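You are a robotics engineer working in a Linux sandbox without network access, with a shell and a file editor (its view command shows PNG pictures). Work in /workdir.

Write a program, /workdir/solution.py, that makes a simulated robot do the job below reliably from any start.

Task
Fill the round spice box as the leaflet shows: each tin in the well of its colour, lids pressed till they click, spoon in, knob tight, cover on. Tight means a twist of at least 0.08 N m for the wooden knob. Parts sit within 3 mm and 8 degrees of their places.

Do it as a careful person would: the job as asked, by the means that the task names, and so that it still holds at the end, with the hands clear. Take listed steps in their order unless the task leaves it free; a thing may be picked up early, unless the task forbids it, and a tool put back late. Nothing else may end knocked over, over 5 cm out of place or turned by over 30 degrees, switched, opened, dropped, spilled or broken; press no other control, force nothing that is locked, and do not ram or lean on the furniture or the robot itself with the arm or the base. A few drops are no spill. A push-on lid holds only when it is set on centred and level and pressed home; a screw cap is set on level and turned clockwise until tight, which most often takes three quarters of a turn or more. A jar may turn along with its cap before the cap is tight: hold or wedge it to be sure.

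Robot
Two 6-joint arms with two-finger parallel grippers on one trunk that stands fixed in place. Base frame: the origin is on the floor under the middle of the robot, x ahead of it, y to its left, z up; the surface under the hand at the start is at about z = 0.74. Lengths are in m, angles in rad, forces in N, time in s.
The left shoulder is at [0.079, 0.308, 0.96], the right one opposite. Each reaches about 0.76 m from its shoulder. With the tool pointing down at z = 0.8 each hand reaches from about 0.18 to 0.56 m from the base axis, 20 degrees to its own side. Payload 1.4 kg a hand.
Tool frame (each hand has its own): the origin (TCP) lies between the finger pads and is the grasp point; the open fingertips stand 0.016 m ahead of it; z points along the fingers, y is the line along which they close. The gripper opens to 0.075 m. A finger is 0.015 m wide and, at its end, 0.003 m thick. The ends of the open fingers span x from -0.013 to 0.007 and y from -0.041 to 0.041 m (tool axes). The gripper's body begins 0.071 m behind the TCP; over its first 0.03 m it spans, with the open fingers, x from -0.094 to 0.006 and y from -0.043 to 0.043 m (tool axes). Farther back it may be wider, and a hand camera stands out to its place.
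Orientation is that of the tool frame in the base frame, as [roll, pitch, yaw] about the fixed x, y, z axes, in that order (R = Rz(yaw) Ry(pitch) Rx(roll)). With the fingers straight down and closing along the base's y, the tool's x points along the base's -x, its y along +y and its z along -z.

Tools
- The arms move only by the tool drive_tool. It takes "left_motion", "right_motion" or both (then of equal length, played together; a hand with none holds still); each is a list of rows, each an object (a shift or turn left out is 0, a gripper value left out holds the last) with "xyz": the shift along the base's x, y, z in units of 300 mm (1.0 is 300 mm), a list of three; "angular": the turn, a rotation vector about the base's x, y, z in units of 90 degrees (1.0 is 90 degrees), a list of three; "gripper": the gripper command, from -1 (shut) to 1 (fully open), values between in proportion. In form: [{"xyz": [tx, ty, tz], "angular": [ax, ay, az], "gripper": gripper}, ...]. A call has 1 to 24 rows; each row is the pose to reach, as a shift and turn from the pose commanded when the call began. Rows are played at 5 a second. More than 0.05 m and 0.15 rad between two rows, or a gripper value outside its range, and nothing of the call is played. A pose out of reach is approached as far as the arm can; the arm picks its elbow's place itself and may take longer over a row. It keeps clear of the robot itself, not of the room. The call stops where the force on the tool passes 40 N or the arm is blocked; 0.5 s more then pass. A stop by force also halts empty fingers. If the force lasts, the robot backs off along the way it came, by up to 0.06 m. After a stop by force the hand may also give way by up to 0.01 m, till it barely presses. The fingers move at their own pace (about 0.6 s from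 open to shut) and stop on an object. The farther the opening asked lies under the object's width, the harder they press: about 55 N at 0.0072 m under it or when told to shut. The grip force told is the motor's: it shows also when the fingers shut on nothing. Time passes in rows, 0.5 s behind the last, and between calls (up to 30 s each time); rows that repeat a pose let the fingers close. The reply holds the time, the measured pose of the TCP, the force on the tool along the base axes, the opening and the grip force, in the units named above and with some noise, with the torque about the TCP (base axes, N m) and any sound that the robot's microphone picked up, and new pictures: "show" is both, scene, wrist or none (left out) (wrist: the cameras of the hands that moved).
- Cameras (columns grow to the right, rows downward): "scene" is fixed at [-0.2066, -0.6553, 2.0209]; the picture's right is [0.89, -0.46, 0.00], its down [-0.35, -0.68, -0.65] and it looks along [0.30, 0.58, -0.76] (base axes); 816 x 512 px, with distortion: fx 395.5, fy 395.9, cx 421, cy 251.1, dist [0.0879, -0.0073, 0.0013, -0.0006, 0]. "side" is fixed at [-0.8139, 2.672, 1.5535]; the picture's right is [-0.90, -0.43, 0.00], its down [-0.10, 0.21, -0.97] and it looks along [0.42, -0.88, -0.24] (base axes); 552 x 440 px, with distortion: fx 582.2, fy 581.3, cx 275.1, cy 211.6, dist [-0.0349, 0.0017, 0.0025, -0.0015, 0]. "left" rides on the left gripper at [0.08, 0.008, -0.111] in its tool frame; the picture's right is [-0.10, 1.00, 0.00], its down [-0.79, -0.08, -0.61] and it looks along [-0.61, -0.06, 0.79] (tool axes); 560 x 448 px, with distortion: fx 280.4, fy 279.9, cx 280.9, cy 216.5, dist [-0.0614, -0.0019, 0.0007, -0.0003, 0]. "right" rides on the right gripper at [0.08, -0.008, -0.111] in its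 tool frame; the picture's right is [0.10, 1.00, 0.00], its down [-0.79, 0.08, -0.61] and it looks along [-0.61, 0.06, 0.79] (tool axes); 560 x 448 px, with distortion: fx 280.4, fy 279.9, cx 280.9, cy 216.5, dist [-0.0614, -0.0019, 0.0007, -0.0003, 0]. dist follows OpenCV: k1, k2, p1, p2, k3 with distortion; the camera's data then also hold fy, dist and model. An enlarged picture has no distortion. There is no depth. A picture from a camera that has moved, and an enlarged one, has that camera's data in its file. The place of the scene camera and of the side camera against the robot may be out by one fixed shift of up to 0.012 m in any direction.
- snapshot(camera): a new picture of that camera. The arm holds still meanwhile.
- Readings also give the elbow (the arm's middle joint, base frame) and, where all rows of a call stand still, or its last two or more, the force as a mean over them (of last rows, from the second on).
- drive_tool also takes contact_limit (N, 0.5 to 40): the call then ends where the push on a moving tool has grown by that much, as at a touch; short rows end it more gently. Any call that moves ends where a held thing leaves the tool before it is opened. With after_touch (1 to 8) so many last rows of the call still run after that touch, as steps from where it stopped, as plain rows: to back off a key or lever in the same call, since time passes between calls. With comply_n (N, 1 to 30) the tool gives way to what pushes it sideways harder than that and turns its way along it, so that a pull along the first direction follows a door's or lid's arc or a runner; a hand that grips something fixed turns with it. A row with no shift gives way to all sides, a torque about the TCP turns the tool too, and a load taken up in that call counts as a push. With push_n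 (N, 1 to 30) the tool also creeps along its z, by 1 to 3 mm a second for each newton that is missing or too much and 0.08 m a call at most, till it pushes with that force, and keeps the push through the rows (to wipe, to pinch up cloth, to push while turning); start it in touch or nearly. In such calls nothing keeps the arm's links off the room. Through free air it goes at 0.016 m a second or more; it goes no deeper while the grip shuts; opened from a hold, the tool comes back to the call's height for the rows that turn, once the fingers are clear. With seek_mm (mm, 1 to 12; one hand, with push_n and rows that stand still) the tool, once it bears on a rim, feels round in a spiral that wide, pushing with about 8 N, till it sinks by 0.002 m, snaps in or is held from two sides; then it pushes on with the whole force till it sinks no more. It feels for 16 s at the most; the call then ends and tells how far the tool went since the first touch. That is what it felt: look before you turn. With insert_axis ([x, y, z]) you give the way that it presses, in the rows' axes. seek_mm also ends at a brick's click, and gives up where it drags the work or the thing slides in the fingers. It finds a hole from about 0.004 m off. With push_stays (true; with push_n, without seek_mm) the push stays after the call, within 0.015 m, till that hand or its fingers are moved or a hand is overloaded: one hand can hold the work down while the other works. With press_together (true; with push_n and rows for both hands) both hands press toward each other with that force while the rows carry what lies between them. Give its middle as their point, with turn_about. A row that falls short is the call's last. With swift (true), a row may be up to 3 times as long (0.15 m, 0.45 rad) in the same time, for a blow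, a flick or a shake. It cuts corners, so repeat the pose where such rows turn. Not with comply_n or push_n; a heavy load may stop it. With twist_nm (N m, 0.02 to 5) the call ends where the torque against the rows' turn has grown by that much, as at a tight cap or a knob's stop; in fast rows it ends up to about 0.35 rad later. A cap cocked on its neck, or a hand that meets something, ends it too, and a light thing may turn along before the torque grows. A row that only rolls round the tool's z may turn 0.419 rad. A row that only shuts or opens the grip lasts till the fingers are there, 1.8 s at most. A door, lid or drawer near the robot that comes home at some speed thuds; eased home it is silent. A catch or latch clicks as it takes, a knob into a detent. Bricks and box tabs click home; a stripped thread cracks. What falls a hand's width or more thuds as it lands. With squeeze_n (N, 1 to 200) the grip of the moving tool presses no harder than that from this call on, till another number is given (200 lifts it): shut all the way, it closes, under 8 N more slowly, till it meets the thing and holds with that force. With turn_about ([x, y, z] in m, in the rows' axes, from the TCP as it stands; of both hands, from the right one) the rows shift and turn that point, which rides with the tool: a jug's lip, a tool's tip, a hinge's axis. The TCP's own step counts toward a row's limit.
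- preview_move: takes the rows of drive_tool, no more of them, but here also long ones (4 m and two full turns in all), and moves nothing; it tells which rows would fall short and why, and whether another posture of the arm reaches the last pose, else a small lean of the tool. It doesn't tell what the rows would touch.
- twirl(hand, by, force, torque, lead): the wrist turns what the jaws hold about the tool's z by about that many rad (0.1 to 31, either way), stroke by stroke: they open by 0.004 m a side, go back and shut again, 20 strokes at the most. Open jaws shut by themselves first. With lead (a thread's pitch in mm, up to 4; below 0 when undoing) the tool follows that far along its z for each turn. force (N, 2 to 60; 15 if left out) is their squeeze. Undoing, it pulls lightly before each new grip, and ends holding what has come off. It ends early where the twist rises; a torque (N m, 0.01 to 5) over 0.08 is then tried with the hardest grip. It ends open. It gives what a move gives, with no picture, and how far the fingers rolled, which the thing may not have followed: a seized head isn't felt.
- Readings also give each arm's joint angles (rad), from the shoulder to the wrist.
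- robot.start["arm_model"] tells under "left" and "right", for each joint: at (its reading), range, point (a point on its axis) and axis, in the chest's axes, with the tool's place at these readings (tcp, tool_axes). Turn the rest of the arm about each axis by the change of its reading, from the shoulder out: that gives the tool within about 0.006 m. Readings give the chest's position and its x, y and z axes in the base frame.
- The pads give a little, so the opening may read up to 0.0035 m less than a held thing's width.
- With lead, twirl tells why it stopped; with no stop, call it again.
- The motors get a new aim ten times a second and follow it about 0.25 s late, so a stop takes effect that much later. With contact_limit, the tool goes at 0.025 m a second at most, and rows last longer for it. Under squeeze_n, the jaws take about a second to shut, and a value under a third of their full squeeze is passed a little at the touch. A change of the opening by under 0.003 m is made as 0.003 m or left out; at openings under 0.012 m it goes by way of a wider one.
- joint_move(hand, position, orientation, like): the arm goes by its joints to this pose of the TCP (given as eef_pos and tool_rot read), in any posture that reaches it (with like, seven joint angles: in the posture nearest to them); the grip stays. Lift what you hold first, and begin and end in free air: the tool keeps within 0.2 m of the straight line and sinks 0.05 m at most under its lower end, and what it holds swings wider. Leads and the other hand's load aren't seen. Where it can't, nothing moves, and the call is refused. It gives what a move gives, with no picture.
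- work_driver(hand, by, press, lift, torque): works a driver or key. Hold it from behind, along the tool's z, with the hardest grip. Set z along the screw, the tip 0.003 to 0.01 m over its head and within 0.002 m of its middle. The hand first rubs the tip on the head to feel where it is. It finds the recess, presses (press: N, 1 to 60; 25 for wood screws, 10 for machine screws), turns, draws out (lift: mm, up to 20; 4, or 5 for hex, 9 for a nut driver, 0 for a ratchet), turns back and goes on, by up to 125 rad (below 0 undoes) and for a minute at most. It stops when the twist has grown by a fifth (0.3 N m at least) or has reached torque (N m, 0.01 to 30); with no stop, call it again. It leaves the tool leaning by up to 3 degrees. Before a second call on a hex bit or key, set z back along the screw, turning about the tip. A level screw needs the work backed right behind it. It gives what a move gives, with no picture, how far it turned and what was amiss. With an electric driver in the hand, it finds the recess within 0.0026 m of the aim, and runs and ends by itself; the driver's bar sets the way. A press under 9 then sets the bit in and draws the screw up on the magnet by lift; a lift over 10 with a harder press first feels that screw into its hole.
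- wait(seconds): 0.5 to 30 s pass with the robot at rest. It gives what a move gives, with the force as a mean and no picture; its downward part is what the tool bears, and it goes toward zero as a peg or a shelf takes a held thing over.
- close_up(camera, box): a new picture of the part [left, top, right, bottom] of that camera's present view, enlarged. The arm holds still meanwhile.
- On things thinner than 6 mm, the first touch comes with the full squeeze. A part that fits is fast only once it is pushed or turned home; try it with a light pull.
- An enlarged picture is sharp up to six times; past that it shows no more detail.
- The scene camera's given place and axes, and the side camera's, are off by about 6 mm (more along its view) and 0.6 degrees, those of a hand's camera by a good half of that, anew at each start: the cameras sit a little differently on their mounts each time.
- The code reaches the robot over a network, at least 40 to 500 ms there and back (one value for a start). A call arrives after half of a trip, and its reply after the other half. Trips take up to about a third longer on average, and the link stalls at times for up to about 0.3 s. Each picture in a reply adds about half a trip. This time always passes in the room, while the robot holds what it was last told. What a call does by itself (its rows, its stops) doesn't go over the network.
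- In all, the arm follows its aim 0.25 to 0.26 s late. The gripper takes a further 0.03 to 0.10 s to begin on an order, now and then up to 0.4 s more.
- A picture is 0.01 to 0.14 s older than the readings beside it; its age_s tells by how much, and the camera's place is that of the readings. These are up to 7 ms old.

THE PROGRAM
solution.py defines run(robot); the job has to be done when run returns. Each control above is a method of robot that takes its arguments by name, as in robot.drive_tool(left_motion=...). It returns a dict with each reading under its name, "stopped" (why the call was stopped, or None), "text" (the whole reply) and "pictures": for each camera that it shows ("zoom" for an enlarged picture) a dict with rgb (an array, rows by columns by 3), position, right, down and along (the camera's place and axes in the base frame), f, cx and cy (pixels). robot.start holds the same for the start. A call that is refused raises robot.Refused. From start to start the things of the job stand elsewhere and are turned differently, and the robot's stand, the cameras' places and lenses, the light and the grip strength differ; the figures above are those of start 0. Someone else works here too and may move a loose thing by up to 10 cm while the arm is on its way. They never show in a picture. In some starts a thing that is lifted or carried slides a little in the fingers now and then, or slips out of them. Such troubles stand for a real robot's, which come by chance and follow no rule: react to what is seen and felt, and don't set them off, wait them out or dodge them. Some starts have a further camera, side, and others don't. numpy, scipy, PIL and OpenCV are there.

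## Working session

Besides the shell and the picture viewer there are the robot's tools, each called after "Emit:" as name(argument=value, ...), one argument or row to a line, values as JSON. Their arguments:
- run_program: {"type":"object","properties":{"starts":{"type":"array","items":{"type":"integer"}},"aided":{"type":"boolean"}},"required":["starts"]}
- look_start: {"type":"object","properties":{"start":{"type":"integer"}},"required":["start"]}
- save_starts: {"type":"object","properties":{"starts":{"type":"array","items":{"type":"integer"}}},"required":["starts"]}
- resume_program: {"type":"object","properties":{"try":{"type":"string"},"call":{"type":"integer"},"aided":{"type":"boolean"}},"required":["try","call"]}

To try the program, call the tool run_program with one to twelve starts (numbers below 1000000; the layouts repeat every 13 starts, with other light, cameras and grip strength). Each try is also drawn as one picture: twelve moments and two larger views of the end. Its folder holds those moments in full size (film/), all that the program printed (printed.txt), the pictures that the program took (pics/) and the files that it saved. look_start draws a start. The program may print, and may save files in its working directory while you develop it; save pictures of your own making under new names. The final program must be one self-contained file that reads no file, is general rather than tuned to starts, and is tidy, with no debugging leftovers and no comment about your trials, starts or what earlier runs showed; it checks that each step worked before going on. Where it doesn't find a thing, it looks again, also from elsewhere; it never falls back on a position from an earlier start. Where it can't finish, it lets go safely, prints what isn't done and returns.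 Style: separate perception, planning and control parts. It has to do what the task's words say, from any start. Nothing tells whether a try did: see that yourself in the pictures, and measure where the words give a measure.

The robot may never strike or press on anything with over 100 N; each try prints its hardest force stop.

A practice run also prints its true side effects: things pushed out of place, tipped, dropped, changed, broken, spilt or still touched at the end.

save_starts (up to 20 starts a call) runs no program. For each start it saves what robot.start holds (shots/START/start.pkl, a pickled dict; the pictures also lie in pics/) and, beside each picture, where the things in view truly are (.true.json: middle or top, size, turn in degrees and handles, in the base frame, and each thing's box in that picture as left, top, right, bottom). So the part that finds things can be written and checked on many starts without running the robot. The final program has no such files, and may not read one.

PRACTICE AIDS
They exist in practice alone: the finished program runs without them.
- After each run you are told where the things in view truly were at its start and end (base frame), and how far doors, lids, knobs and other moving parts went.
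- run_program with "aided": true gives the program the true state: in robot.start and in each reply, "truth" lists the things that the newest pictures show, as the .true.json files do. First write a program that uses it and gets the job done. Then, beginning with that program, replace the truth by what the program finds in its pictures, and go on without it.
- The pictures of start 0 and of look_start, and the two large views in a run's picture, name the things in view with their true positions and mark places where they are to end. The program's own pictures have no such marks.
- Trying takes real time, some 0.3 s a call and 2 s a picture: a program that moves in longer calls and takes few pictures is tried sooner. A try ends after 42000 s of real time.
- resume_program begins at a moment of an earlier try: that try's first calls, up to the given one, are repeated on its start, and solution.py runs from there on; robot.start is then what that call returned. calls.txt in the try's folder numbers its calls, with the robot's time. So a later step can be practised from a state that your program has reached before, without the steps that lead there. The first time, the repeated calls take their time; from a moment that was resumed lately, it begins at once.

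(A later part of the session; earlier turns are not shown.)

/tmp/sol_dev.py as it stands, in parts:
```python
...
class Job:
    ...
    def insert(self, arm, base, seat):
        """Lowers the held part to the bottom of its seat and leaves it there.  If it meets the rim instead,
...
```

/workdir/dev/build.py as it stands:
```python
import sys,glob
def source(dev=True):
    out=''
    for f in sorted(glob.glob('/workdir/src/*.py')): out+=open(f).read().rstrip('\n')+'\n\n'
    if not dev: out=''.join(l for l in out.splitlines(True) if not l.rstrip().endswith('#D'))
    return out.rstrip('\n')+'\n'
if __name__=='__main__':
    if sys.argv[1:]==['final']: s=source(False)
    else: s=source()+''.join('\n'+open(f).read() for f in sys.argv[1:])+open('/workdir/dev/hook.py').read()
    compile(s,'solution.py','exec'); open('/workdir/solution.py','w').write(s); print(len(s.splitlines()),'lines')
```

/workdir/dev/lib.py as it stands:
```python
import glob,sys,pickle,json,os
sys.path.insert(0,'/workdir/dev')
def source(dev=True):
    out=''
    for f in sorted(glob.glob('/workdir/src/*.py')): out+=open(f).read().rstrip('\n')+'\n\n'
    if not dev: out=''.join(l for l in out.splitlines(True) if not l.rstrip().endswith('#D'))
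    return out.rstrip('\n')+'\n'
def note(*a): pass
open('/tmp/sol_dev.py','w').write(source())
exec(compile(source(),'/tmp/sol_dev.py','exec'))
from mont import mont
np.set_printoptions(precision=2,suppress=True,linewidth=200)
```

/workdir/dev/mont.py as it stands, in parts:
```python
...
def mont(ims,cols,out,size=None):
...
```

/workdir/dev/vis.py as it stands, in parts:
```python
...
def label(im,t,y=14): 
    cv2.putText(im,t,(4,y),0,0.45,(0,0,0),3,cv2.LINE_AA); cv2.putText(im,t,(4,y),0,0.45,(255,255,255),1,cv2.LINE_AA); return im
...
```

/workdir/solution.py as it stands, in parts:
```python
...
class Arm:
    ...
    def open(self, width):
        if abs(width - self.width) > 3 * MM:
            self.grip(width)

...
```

View /workdir/v/a.png

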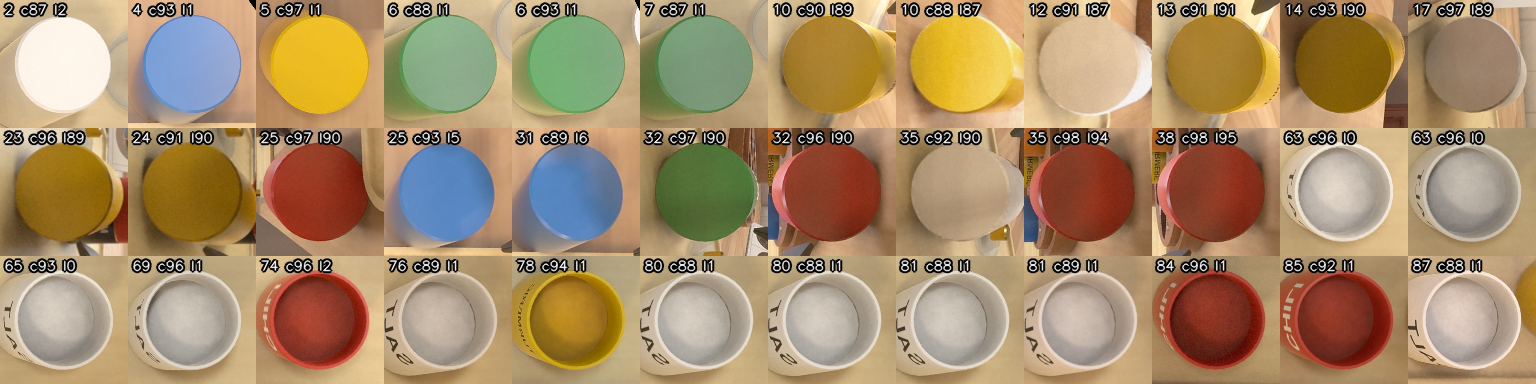

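```bash
cd /workdir && python dev/build.py final && grep -n "note(\|checkpoint\|#D\|open(\|pickle\|truth\|start [0-9]" solution.py; python - <<'E'
import ast,re,collections
s=open('/workdir/solution.py').read(); t=ast.parse(s)
words=collections.Counter(re.findall(r'[A-Za-z_]\w*',s))
names=set()
for n in ast.walk(t):
    if isinstance(n,(ast.FunctionDef,ast.ClassDef)): names.add(n.name)
    if isinstance(n,ast.Name) and isinstance(n.ctx,ast.Store): names.add(n.id)
    if isinstance(n,ast.alias): names.add(n.asname or n.name)
    if isinstance(n,ast.Attribute) and isinstance(n.ctx,ast.Store): names.add(n.attr)
print('once:',[n for n in names if words[n]<2])
for f in ast.walk(t):
    if isinstance(f,ast.FunctionDef):
        loads={n.id for n in ast.walk(f) if isinstance(n,ast.Name) and isinstance(n.ctx,ast.Load)}
        st={n.id for n in ast.walk(f) if isinstance(n,ast.Name) and isinstance(n.ctx,ast.Store)}|{a.arg for a in f.args.args}
        u=st-loads-{'_','self'}
        if u: print(f.name,u)
print('longest',max(map(len,s.splitlines())), sum(len(l)>110 for l in s.splitlines()))
E
grep -n "#" solution.py | grep -v "# ====" | cut -c1-170 | head -90
```

```text
2257 lines
1565:    def open(self, width):
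1711:            arm.open(OPEN)
1933:        arm.open(hold.width + REACHING)
once: ['__str__', '__matmul__']
longest 112 5
28:# Geometry
227:PARTS = {COVER: 1, TIN: 7, HOLDER: 1, KNOB: 1, LID: 7}    # what is to be found, large things first
229:# The leaflet is a sheet that leans back on a stand: its corners, and the planes that bound it all.
233:# Where parts belong, each in the frame of what takes it.
249:    seat: "Thing" = None        # what it has been fitted to
250:    lost: bool = False          # it is no longer where it was believed to be
251:    tries: int = 0              # how often it has been chosen for a step
270:# The gripper, in the tool frame.  A finger is given by cuts across it: z, x of its far edge, and
271:# its thickness; its edge on the camera's side is straight.
280:PINCH = np.array([1.5, 0.0, 10.0]) * MM     # the point between the pads that holds a part
313:# The arms.  Joints: heading, shoulder, elbow, wrist pitch, wrist yaw, roll.
320:STAND = np.array([(1, 0, 0, -0.166), (0, 1, 0, -0.45), (0, -1, 0, -0.45), (0, 0, 1, -0.86)])  # its planes
321:POST = 0.063    # the berth that an arm's base needs
367:# Perception
560:    match: float = 0.0      # share of the outline that lies on edges
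561:    count: int = 0          # points of the outline that are in view
672:SEARCHED = np.array([[0.12, -0.8], [0.92, 0.8]])   # corners of the part of the counter in reach
673:SURE = 0.62                                         # the match from which a fit is believed
828:    side_on = shape in (TIN, KNOB) and np.sin(fit.pose.lean) > 0.17     # and so much like any corner
981:# Planning
998:        self.leaflet = Pose((1, 0, COUNTER))    # out of reach until more is known
999:        self.views = []     # wide pictures of the counter
1000:        self.vacated = []   # places where parts stood level
1001:        self.misses = []    # grips that failed, each with its place
1002:        self.doubts = np.ones(len(PLACES))  # how much a look at each place is worth
1245:TUMBLE = 80 * DEG                       # how far one grip can turn a part over
1246:REACHING, RELEASING = 16 * MM, 7 * MM   # how much wider than a part the fingers open
1252:    height: float       # of the pinch over the part's foot
1253:    width: float        # across the pinch
1256:    depth: float        # how far the part goes into its seat
1257:    hover: float        # how high over its seat it is brought first
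1258:    lean: float = 2 * DEG   # how level it has to go in
1259:    yaws: tuple = tuple(np.arange(0, 360, 10) * DEG)        # turns about its axis to take it at
1260:    tilts: tuple = tuple(TILTS[np.abs(TILTS) < 35 * DEG])   # tilts to fit it at
1418:# Control
1421:STIFFNESS = np.array([80.0, 80.0, 80.0, 10.0, 10.0, 10.0])      # N m per rad
1422:FRICTION = np.array([0.33, 1.22, 0.88, 0.82, 0.7, 0.68]) * DEG  # how far a joint trails its aim
1424:JOG_START = np.array([0.66, 2.1, 1.32, 1.0, 1.05, 1.0]) * DEG   # the least jerk that moves a joint
1425:JOG_GAIN = np.array([0.3, 0.64, 0.55, 0.45, 0.47, 0.5])         # its step for a further jerk
1427:STILL = np.array([0.03, 0.03, 0.03, 0.06, 0.08, 0.2]) * DEG     # steps too small to be made
1483:    # ---- pictures
1517:    # ---- calls
1569:    # ---- moves
1669:        self.visits = Counter()     # to each lookout
1698:            arm.aim = None      # a stop of the other arm would change it
1807:        if fit.match < (0.48 if base.shape is COVER else SURE):     # glare may hide much of the cover
1852:PRESSES = (12, 18, 24, 30, 35, 35)  # rising forces with which a lid is pressed until it clicks
1853:TIGHT = 0.14                        # twist beyond that of the loose knob, well over what is asked
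1854:FARTHEST_GRIP = 0.68                # from an arm's base, for a lid
1855:FILLING = (0, 1, 6, 2, 5, 3, 4)     # the order of the wells
1864:        self.wells = []     # the spice of each well
1865:        self.sights = []    # views of the part that is being lined up
1867:        self.patience = 20  # how many more tries may fail
1869:    # ---- taking and putting down
1892:                self.scene.lose(thing.seat or thing)    # so that it is looked for anew
1953:        if thing.shape.has_yaw:     # the pads have turned it flat
1976:    # ---- fitting
2016:                lifted = arm.pose.raised(10 * MM)   # it may rest on something beside the seat
2101:    # ---- the steps
2177:    # ---- the whole
```

```bash
cd /workdir && cp solution.py dev/final_a.py && md5sum solution.py && ls runs/041_start202 && sed -n 500,506p runs/041_start202/calls.txt | cut -c1-300; ls runs/041_start202/film; ls runs/041_start202/pics | tail -4; python dev/log.py 041_start202 0 9999 screw,knob,pressed | tail -22
```

```text
45365ef685cceebb24968a665fb88ace  solution.py
calls.txt
ck_101.pkl
ck_125.pkl
ck_143.pkl
ck_161.pkl
ck_181.pkl
ck_203.pkl
ck_241.pkl
ck_265.pkl
ck_285.pkl
ck_303.pkl
ck_330.pkl
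ck_347.pkl
ck_368.pkl
ck_406.pkl
ck_429.pkl
ck_541.pkl
ck_566.pkl
ck_79.pkl
film
film.png
notes.pkl
pics
printed.txt
solution.py
500 944.5 s drive_tool
501 945.8 s drive_tool
502 951.3 s drive_tool
503 953.7 s drive_tool
504 953.8 s snapshot
505 956.6 s drive_tool
506 959.9 s drive_tool
00_0s.png
01_45s.png
02_88s.png
03_136s.png
04_195s.png
05_274s.png
06_380s.png
07_524s.png
08_725s.png
09_848s.png
10_993s.png
11_1108s.png
612_right.json
612_right.png
621_right.json
621_right.png
498 screw 7.0 0.12
499 screw 7.0 0.07
504 knob 0.79 0.67 [-0.3  0.9  1.7]
506 screw 7.0 0.11
507 screw 7.0 0.06
508 screw 7.0 0.1
513 knob 0.82 0.67 [-0.3  0.8  1.2]
515 screw 7.0 0.07
516 screw 7.0 0.12
517 screw 7.0 0.08
522 knob 0.82 0.69 [-0.2  0.7  0.6]
524 screw 7.0 0.08
525 screw 7.0 0.09
526 screw 7.0 0.08
531 knob 0.82 0.70 [-0.3  0.8 -0. ]
533 screw 7.0 0.12
534 screw 7.0 0.38
535 screw 7.0 0.38
540 knob 0.82 0.72 [-0.5  1.1 -0.6]
560 pressed 8  [-0.4, 0.3, 4.4]
561 pressed 16  [-0.5, -0.5, 13.2]
562 screw 5 0.47
```

Emit:
run_program(
  starts=[203,204,205,206,207,208,209,210],
)

```text
start 203: the program ran to its end; ended at 1239 s after 585 calls; force stops 0; side effects: none; picture: runs/042_start203/film.png
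truly, at the start (base frame, m): round spice box middle [0.499, 0.009, 0.755], turned -88.0 degrees; turmeric tin middle [0.508, 0.417, 0.765], turned -90.0 degrees; chili tin middle [0.43, 0.417, 0.765], turned -90.0 degrees; salt tin middle [0.625, 0.527, 0.761], turned -13.0 degrees; mint tin middle [0.342, -0.044, 0.761], turned 168.0 degrees; cumin tin middle [0.585, 0.393, 0.765], turned -15.0 degrees; mustard tin middle [0.508, 0.335, 0.765], turned -90.0 degrees; coriander tin middle [0.548, 0.533, 0.761], turned -172.0 degrees; spice spoon middle [0.491, -0.374, 0.777], turned -91.0 degrees; glazed box cover middle [0.532, -0.239, 0.779], turned -91.0 degrees; clear lid middle [0.78, 0.317, 0.751], turned 0.0 degrees; clear lid middle [0.698, 0.299, 0.751], turned 47.0 degrees; clear lid middle [0.359, 0.488, 0.753], turned 155.0 degrees; clear lid middle [0.319, 0.078, 0.751], turned -36.0 degrees; clear lid middle [0.415, 0.26, 0.755], turned -62.0 degrees; clear lid middle [0.489, -0.504, 0.751], turned -117.0 degrees
truly, at the end (base frame, m): round spice box middle [0.499, 0.01, 0.755], turned -88.0 degrees; turmeric tin middle [0.499, 0.01, 0.767], turned -148.0 degrees; chili tin middle [0.501, -0.049, 0.767], turned 154.0 degrees; salt tin middle [0.55, -0.017, 0.767], turned -91.0 degrees; mint tin middle [0.548, 0.04, 0.767], turned -148.0 degrees; cumin tin middle [0.497, 0.067, 0.767], turned -83.0 degrees; mustard tin middle [0.448, 0.037, 0.767], turned -100.0 degrees; coriander tin middle [0.45, -0.021, 0.767], turned 130.0 degrees; spice spoon middle [0.424, 0.006, 0.775], turned -90.0 degrees; glazed box cover middle [0.5, 0.01, 0.793], turned 153.0 degrees; clear lid middle [0.501, -0.049, 0.794], turned -38.0 degrees; clear lid middle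 [0.497, 0.067, 0.794], turned 15.0 degrees; clear lid middle [0.448, 0.037, 0.794], turned 79.0 degrees; clear lid middle [0.499, 0.01, 0.794], turned -32.0 degrees; clear lid middle [0.548, 0.04, 0.794], turned -80.0 degrees; clear lid middle [0.45, -0.021, 0.794], turned -64.0 degrees
The spice box is filled and covered.

start 204: the program ran to its end; ended at 1000 s after 525 calls; force stops 0; side effects: spice spoon is still touched; picture: runs/042_start204/film.png
truly, at the start (base frame, m): round spice box middle [0.482, 0.093, 0.755], turned -93.0 degrees; turmeric tin middle [0.508, 0.467, 0.765], turned -90.0 degrees; chili tin middle [0.654, 0.575, 0.761], turned -132.0 degrees; salt tin middle [0.58, 0.414, 0.765], turned -113.0 degrees; mint tin middle [0.421, 0.471, 0.765], turned -8.0 degrees; cumin tin middle [0.736, 0.34, 0.761], turned -4.0 degrees; mustard tin middle [0.508, 0.385, 0.765], turned -90.0 degrees; coriander tin middle [0.6, 0.284, 0.765], turned 27.0 degrees; spice spoon middle [0.489, -0.33, 0.777], turned -90.0 degrees; glazed box cover middle [0.483, -0.156, 0.779], turned 170.0 degrees; clear lid middle [0.393, 0.315, 0.755], turned -18.0 degrees; clear lid middle [0.509, 0.295, 0.755], turned 116.0 degrees; clear lid middle [0.504, 0.58, 0.751], turned 12.0 degrees; clear lid middle [0.352, 0.385, 0.755], turned -90.0 degrees; clear lid middle [0.33, 0.224, 0.751], turned -76.0 degrees; clear lid middle [0.305, -0.233, 0.759], turned 23.0 degrees
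truly, at the end (base frame, m): round spice box middle [0.482, 0.093, 0.755], turned -93.0 degrees; turmeric tin middle [0.482, 0.093, 0.767], turned -138.0 degrees; chili tin middle [0.478, 0.035, 0.767], turned 88.0 degrees; salt tin middle [0.53, 0.062, 0.767], turned -174.0 degrees; mint tin middle [0.533, 0.12, 0.767], turned -51.0 degrees; cumin tin middle [0.485, 0.151, 0.767], turned -45.0 degrees; mustard tin middle [0.433, 0.125, 0.767], turned -97.0 degrees; coriander tin middle [0.43, 0.067, 0.767], turned -3.0 degrees; spice spoon middle [0.489, -0.332, 0.827], turned -104.0 degrees; glazed box cover middle [0.483, -0.156, 0.779], turned 170.0 degrees; clear lid middle [0.485, 0.151, 0.794], turned -40.0 degrees; clear lid middle [0.53, 0.062, 0.794], turned 93.0 degrees; clear lid middle [0.43, 0.067, 0.794], turned -50.0 degrees; clear lid middle [0.478, 0.035, 0.794], turned -141.0 degrees; clear lid middle [0.533, 0.12, 0.794], turned -87.0 degrees; clear lid middle [0.433, 0.125, 0.794], turned 70.0 degrees
Trouble: the lid did not click.
Trouble: the spoon is not seen in the hand.
Trouble: the spoon is not seen in the hand.
Trouble while recovering: the spoon is not seen in the hand.
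Trouble: the spoon is not seen in the hand.
Trouble: the spoon is not seen in the hand.
Trouble while recovering: the spoon is not seen in the hand.
Trouble: the spoon is not seen in the hand.
Trouble: the spoon is not seen in the hand.
Trouble while recovering: the spoon is not seen in the hand.
Trouble: the spoon is not seen in the hand.
Trouble: the spoon is not seen in the hand.
Trouble while recovering: the spoon is not seen in the hand.
Trouble while clearing the hands: the spoon is not seen in the hand.
Trouble while clearing the hands: the spoon is not seen in the hand.
Trouble while clearing the hands: the spoon is not seen in the hand.
Not done: the spoon, the knob, the cover.

start 205: the program ran to its end; ended at 1177 s after 540 calls; force stops 0; side effects: none; picture: runs/042_start205/film.png
truly, at the start (base frame, m): round spice box middle [0.419, -0.042, 0.755], turned -84.0 degrees; turmeric tin middle [0.408, 0.317, 0.765], turned -90.0 degrees; chili tin middle [0.583, 0.482, 0.761], turned 131.0 degrees; salt tin middle [0.683, 0.271, 0.761], turned -70.0 degrees; mint tin middle [0.223, -0.125, 0.761], turned 143.0 degrees; cumin tin middle [0.325, 0.305, 0.765], turned 123.0 degrees; mustard tin middle [0.408, 0.235, 0.765], turned -90.0 degrees; coriander tin middle [0.479, 0.162, 0.765], turned -18.0 degrees; spice spoon middle [0.372, -0.497, 0.777], turned -92.0 degrees; glazed box cover middle [0.418, -0.364, 0.779], turned -92.0 degrees; clear lid middle [0.455, 0.459, 0.751], turned -72.0 degrees; clear lid middle [0.316, 0.47, 0.751], turned 28.0 degrees; clear lid middle [0.336, 0.165, 0.755], turned 120.0 degrees; clear lid middle [0.208, -0.002, 0.751], turned -77.0 degrees; clear lid middle [0.253, 0.188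, 0.755], turned -76.0 degrees; clear lid middle [0.191, -0.218, 0.751], turned 74.0 degrees
truly, at the end (base frame, m): round spice box middle [0.419, -0.042, 0.755], turned -84.0 degrees; turmeric tin middle [0.418, -0.042, 0.767], turned -135.0 degrees; chili tin middle [0.425, -0.1, 0.767], turned 9.0 degrees; salt tin middle [0.471, -0.065, 0.767], turned -123.0 degrees; mint tin middle [0.465, -0.008, 0.767], turned 40.0 degrees; cumin tin middle [0.412, 0.015, 0.767], turned 71.0 degrees; mustard tin middle [0.365, -0.019, 0.767], turned -73.0 degrees; coriander tin middle [0.371, -0.077, 0.767], turned -141.0 degrees; spice spoon middle [0.344, -0.05, 0.775], turned -84.0 degrees; glazed box cover middle [0.418, -0.042, 0.793], turned -161.0 degrees; clear lid middle [0.425, -0.1, 0.794], turned -147.0 degrees; clear lid middle [0.371, -0.077, 0.794], turned -57.0 degrees; clear lid middle [0.465, -0.008, 0.794], turned 113.0 degrees; clear lid middle [0.418, -0.042, 0.794], turned -138.0 degrees; clear lid middle [0.471, -0.065, 0.794], turned -119.0 degrees; clear lid middle [0.412, 0.015, 0.794], turned -149.0 degrees
The spice box is filled and covered.

start 206: the program ran to its end; ended at 1244 s after 558 calls; force stops 0; side effects: none; picture: runs/042_start206/film.png
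truly, at the start (base frame, m): round spice box middle [0.457, -0.053, 0.755], turned -81.0 degrees; turmeric tin middle [0.458, 0.367, 0.765], turned -90.0 degrees; chili tin middle [0.378, 0.461, 0.761], turned -118.0 degrees; salt tin middle [0.497, 0.445, 0.761], turned 9.0 degrees; mint tin middle [0.701, 0.247, 0.761], turned -121.0 degrees; cumin tin middle [0.536, 0.285, 0.765], turned -90.0 degrees; mustard tin middle [0.458, 0.285, 0.765], turned -90.0 degrees; coriander tin middle [0.378, 0.364, 0.765], turned -161.0 degrees; spice spoon middle [0.414, -0.43, 0.777], turned -94.0 degrees; glazed box cover middle [0.463, -0.298, 0.779], turned -94.0 degrees; clear lid middle [0.383, 0.26, 0.755], turned 3.0 degrees; clear lid middle [0.452, 0.183, 0.755], turned -22.0 degrees; clear lid middle [0.232, 0.386, 0.753], turned -132.0 degrees; clear lid middle [0.342, 0.183, 0.755], turned -99.0 degrees; clear lid middle [0.295, 0.075, 0.751], turned -41.0 degrees; clear lid middle [0.349, -0.436, 0.759], turned 172.0 degrees
truly, at the end (base frame, m): round spice box middle [0.457, -0.053, 0.755], turned -81.0 degrees; turmeric tin middle [0.457, -0.053, 0.767], turned -141.0 degrees; chili tin middle [0.466, -0.111, 0.767], turned 111.0 degrees; salt tin middle [0.511, -0.074, 0.767], turned -52.0 degrees; mint tin middle [0.502, -0.018, 0.767], turned -124.0 degrees; cumin tin middle [0.448, 0.004, 0.767], turned -140.0 degrees; mustard tin middle [0.403, -0.032, 0.767], turned -78.0 degrees; coriander tin middle [0.412, -0.089, 0.767], turned 117.0 degrees; spice spoon middle [0.383, -0.065, 0.775], turned -82.0 degrees; glazed box cover middle [0.457, -0.053, 0.793], turned -160.0 degrees; clear lid middle [0.448, 0.004, 0.794], turned -29.0 degrees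; clear lid middle [0.502, -0.018, 0.794], turned -51.0 degrees; clear lid middle [0.412, -0.089, 0.794], turned -104.0 degrees; clear lid middle [0.511, -0.074, 0.794], turned -129.0 degrees; clear lid middle [0.457, -0.053, 0.794], turned -74.0 degrees; clear lid middle [0.403, -0.032, 0.794], turned -128.0 degrees
The spice box is filled and covered.

start 207: the program ran to its end; ended at 1148 s after 530 calls; force stops 0; side effects: none; picture: runs/042_start207/film.png
truly, at the start (base frame, m): round spice box middle [0.415, -0.099, 0.755], turned -84.0 degrees; turmeric tin middle [0.408, 0.317, 0.765], turned -90.0 degrees; chili tin middle [0.33, 0.317, 0.765], turned -90.0 degrees; salt tin middle [0.486, 0.24, 0.765], turned -74.0 degrees; mint tin middle [0.62, 0.424, 0.761], turned -161.0 degrees; cumin tin middle [0.425, 0.438, 0.761], turned 14.0 degrees; mustard tin middle [0.408, 0.235, 0.765], turned -90.0 degrees; coriander tin middle [0.368, 0.158, 0.765], turned 61.0 degrees; spice spoon middle [0.388, -0.461, 0.777], turned -90.0 degrees; glazed box cover middle [0.427, -0.326, 0.779], turned -90.0 degrees; clear lid middle [0.324, 0.478, 0.751], turned -134.0 degrees; clear lid middle [0.309, 0.047, 0.751], turned 0.0 degrees; clear lid middle [0.239, 0.223, 0.755], turned 80.0 degrees; clear lid middle [0.221, 0.031, 0.751], turned -61.0 degrees; clear lid middle [0.323, 0.234, 0.755], turned -171.0 degrees; clear lid middle [0.331, -0.504, 0.756], turned 112.0 degrees
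truly, at the end (base frame, m): round spice box middle [0.415, -0.099, 0.755], turned -84.0 degrees; turmeric tin middle [0.414, -0.1, 0.767], turned -147.0 degrees; chili tin middle [0.42, -0.157, 0.767], turned 117.0 degrees; salt tin middle [0.467, -0.123, 0.767], turned -107.0 degrees; mint tin middle [0.461, -0.065, 0.767], turned -172.0 degrees; cumin tin middle [0.408, -0.042, 0.767], turned -61.0 degrees; mustard tin middle [0.361, -0.076, 0.767], turned 127.0 degrees; coriander tin middle [0.367, -0.134, 0.767], turned -12.0 degrees; spice spoon middle [0.339, -0.108, 0.775], turned -85.0 degrees; glazed box cover middle [0.414, -0.099, 0.793], turned -167.0 degrees; clear lid middle [0.367, -0.134, 0.794], turned 133.0 degrees; clear lid middle [0.414, -0.1, 0.794], turned -23.0 degrees; clear lid middle [0.408, -0.042, 0.794], turned 37.0 degrees; clear lid middle [0.461, -0.065, 0.794], turned -15.0 degrees; clear lid middle [0.467, -0.123, 0.794], turned 146.0 degrees; clear lid middle [0.42, -0.157, 0.794], turned 168.0 degrees
The spice box is filled and covered.

start 208: the program ran to its end; ended at 1098 s after 559 calls; force stops 0; side effects: none; picture: runs/042_start208/film.png
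truly, at the start (base frame, m): round spice box middle [0.454, -0.008, 0.755], turned -90.0 degrees; turmeric tin middle [0.458, 0.417, 0.765], turned -90.0 degrees; chili tin middle [0.293, 0.616, 0.761], turned -34.0 degrees; salt tin middle [0.438, 0.545, 0.761], turned 90.0 degrees; mint tin middle [0.264, -0.065, 0.761], turned -48.0 degrees; cumin tin middle [0.636, 0.578, 0.761], turned 43.0 degrees; mustard tin middle [0.458, 0.335, 0.765], turned -90.0 degrees; coriander tin middle [0.63, 0.299, 0.761], turned 61.0 degrees; spice spoon middle [0.439, -0.38, 0.777], turned -90.0 degrees; glazed box cover middle [0.479, -0.245, 0.779], turned -90.0 degrees; clear lid middle [0.557, 0.422, 0.755], turned -6.0 degrees; clear lid middle [0.381, 0.143, 0.751], turned 83.0 degrees; clear lid middle [0.381, 0.252, 0.755], turned 54.0 degrees; clear lid middle [0.539, 0.273, 0.755], turned 6.0 degrees; clear lid middle [0.286, 0.241, 0.755], turned -2.0 degrees; clear lid middle [0.37, -0.533, 0.751], turned 69.0 degrees
truly, at the end (base frame, m): round spice box middle [0.454, -0.009, 0.755], turned -90.0 degrees; turmeric tin middle [0.454, -0.008, 0.767], turned -148.0 degrees; chili tin middle [0.453, -0.067, 0.767], turned 165.0 degrees; salt tin middle [0.504, -0.038, 0.767], turned 5.0 degrees; mint tin middle [0.504, 0.02, 0.767], turned -78.0 degrees; cumin tin middle [0.454, 0.05, 0.767], turned -50.0 degrees; mustard tin middle [0.403, 0.021, 0.767], turned -90.0 degrees; coriander tin middle [0.403, -0.038, 0.767], turned 30.0 degrees; spice spoon middle [0.379, -0.009, 0.775], turned -92.0 degrees; glazed box cover middle [0.453, -0.008, 0.793], turned -177.0 degrees; clear lid middle [0.403, 0.021, 0.794], turned -58.0 degrees; clear lid middle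 [0.454, -0.008, 0.794], turned 75.0 degrees; clear lid middle [0.504, 0.02, 0.794], turned 37.0 degrees; clear lid middle [0.504, -0.038, 0.794], turned -33.0 degrees; clear lid middle [0.454, 0.05, 0.794], turned 15.0 degrees; clear lid middle [0.403, -0.038, 0.794], turned 147.0 degrees
The spice box is filled and covered.

start 209: the program ran to its end; ended at 1299 s after 577 calls; force stops 0; side effects: none; picture: runs/042_start209/film.png
truly, at the start (base frame, m): round spice box middle [0.391, -0.058, 0.755], turned -95.0 degrees; turmeric tin middle [0.408, 0.367, 0.765], turned -90.0 degrees; chili tin middle [0.564, 0.211, 0.761], turned 37.0 degrees; salt tin middle [0.31, 0.52, 0.761], turned -6.0 degrees; mint tin middle [0.565, 0.317, 0.761], turned 80.0 degrees; cumin tin middle [0.486, 0.285, 0.765], turned -90.0 degrees; mustard tin middle [0.408, 0.285, 0.765], turned -90.0 degrees; coriander tin middle [0.336, 0.19, 0.765], turned -101.0 degrees; spice spoon middle [0.389, -0.43, 0.777], turned -90.0 degrees; glazed box cover middle [0.429, -0.295, 0.779], turned -90.0 degrees; clear lid middle [0.327, 0.378, 0.755], turned -173.0 degrees; clear lid middle [0.181, 0.298, 0.753], turned 114.0 degrees; clear lid middle [0.238, 0.085, 0.751], turned 5.0 degrees; clear lid middle [0.558, 0.482, 0.751], turned 74.0 degrees; clear lid middle [0.24, 0.182, 0.755], turned 155.0 degrees; clear lid middle [0.26, -0.366, 0.759], turned 12.0 degrees
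truly, at the end (base frame, m): round spice box middle [0.391, -0.058, 0.755], turned -95.0 degrees; turmeric tin middle [0.391, -0.057, 0.767], turned -148.0 degrees; chili tin middle [0.385, -0.115, 0.767], turned -48.0 degrees; salt tin middle [0.438, -0.091, 0.767], turned -107.0 degrees; mint tin middle [0.444, -0.033, 0.767], turned 64.0 degrees; cumin tin middle [0.396, 0.0, 0.767], turned -157.0 degrees; mustard tin middle [0.344, -0.024, 0.767], turned -83.0 degrees; coriander tin middle [0.338, -0.082, 0.767], turned 124.0 degrees; spice spoon middle [0.316, -0.051, 0.775], turned -96.0 degrees; glazed box cover middle [0.391, -0.058, 0.793], turned -168.0 degrees; clear lid middle [0.385, -0.115, 0.794], turned 111.0 degrees; clear lid middle [0.396, 0.0, 0.794], turned 168.0 degrees; clear lid middle [0.391, -0.057, 0.794], turned 39.0 degrees; clear lid middle [0.338, -0.082, 0.794], turned -4.0 degrees; clear lid middle [0.444, -0.033, 0.794], turned 107.0 degrees; clear lid middle [0.438, -0.091, 0.794], turned 57.0 degrees
Trouble: the mustard is not where it was.
The spice box is filled and covered.

start 210: the program ran to its end; ended at 1233 s after 640 calls; force stops 0; side effects: none; picture: runs/042_start210/film.png
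truly, at the start (base frame, m): round spice box middle [0.531, -0.094, 0.755], turned -113.0 degrees; turmeric tin middle [0.558, 0.317, 0.765], turned -90.0 degrees; chili tin middle [0.473, 0.249, 0.765], turned 98.0 degrees; salt tin middle [0.601, 0.397, 0.761], turned -24.0 degrees; mint tin middle [0.558, 0.153, 0.765], turned -90.0 degrees; cumin tin middle [0.434, 0.463, 0.761], turned 145.0 degrees; mustard tin middle [0.558, 0.235, 0.765], turned -90.0 degrees; coriander tin middle [0.638, 0.177, 0.765], turned 22.0 degrees; spice spoon middle [0.539, -0.48, 0.777], turned -90.0 degrees; glazed box cover middle [0.579, -0.345, 0.779], turned -90.0 degrees; clear lid middle [0.387, 0.335, 0.755], turned -67.0 degrees; clear lid middle [0.352, -0.124, 0.751], turned -84.0 degrees; clear lid middle [0.351, -0.015, 0.751], turned 26.0 degrees; clear lid middle [0.331, 0.199, 0.753], turned -167.0 degrees; clear lid middle [0.482, 0.158, 0.755], turned 109.0 degrees; clear lid middle [0.364, -0.337, 0.759], turned 130.0 degrees
truly, at the end (base frame, m): round spice box middle [0.531, -0.094, 0.755], turned -113.0 degrees; turmeric tin middle [0.53, -0.095, 0.767], turned -134.0 degrees; chili tin middle [0.509, -0.148, 0.767], turned 74.0 degrees; salt tin middle [0.566, -0.14, 0.767], turned -4.0 degrees; mint tin middle [0.588, -0.088, 0.767], turned -126.0 degrees; cumin tin middle [0.553, -0.041, 0.767], turned 65.0 degrees; mustard tin middle [0.495, -0.048, 0.767], turned -113.0 degrees; coriander tin middle [0.473, -0.102, 0.767], turned -21.0 degrees; spice spoon middle [0.461, -0.065, 0.775], turned -113.0 degrees; glazed box cover middle [0.531, -0.094, 0.793], turned -99.0 degrees; clear lid middle [0.473, -0.102, 0.794], turned -119.0 degrees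; clear lid middle [0.53, -0.095, 0.794], turned -85.0 degrees; clear lid middle [0.588, -0.088, 0.794], turned 5.0 degrees; clear lid middle [0.509, -0.148, 0.794], turned 150.0 degrees; clear lid middle [0.566, -0.14, 0.794], turned 76.0 degrees; clear lid middle [0.553, -0.041, 0.794], turned 167.0 degrees
Trouble: the salt is not where it was.
Trouble: the fingers did not close on the spoon.
The spice box is filled and covered.
```

```bash
cd /workdir && python - <<'E'
import sys; sys.path.insert(0,'/workdir/dev')
from vis import *
fs=sorted(glob.glob('runs/042_start204/pics/*.png'),key=lambda f:int(os.path.basename(f).split('_')[0]))[-17:]
print([os.path.basename(f) for f in fs])
mont([label(cv2.imread(f),os.path.basename(f)) for f in fs[:6]],3,'v/a.png',None)
E
```

```text
['513_zoom.png', '516_zoom.png', '518_zoom.png', '522_zoom.png', '527_zoom.png', '529_zoom.png', '534_zoom.png', '539_zoom.png', '541_zoom.png', '547_zoom.png', '552_zoom.png', '554_zoom.png', '559_zoom.png', '564_zoom.png', '569_zoom.png', '574_zoom.png', '580_zoom.png']
```

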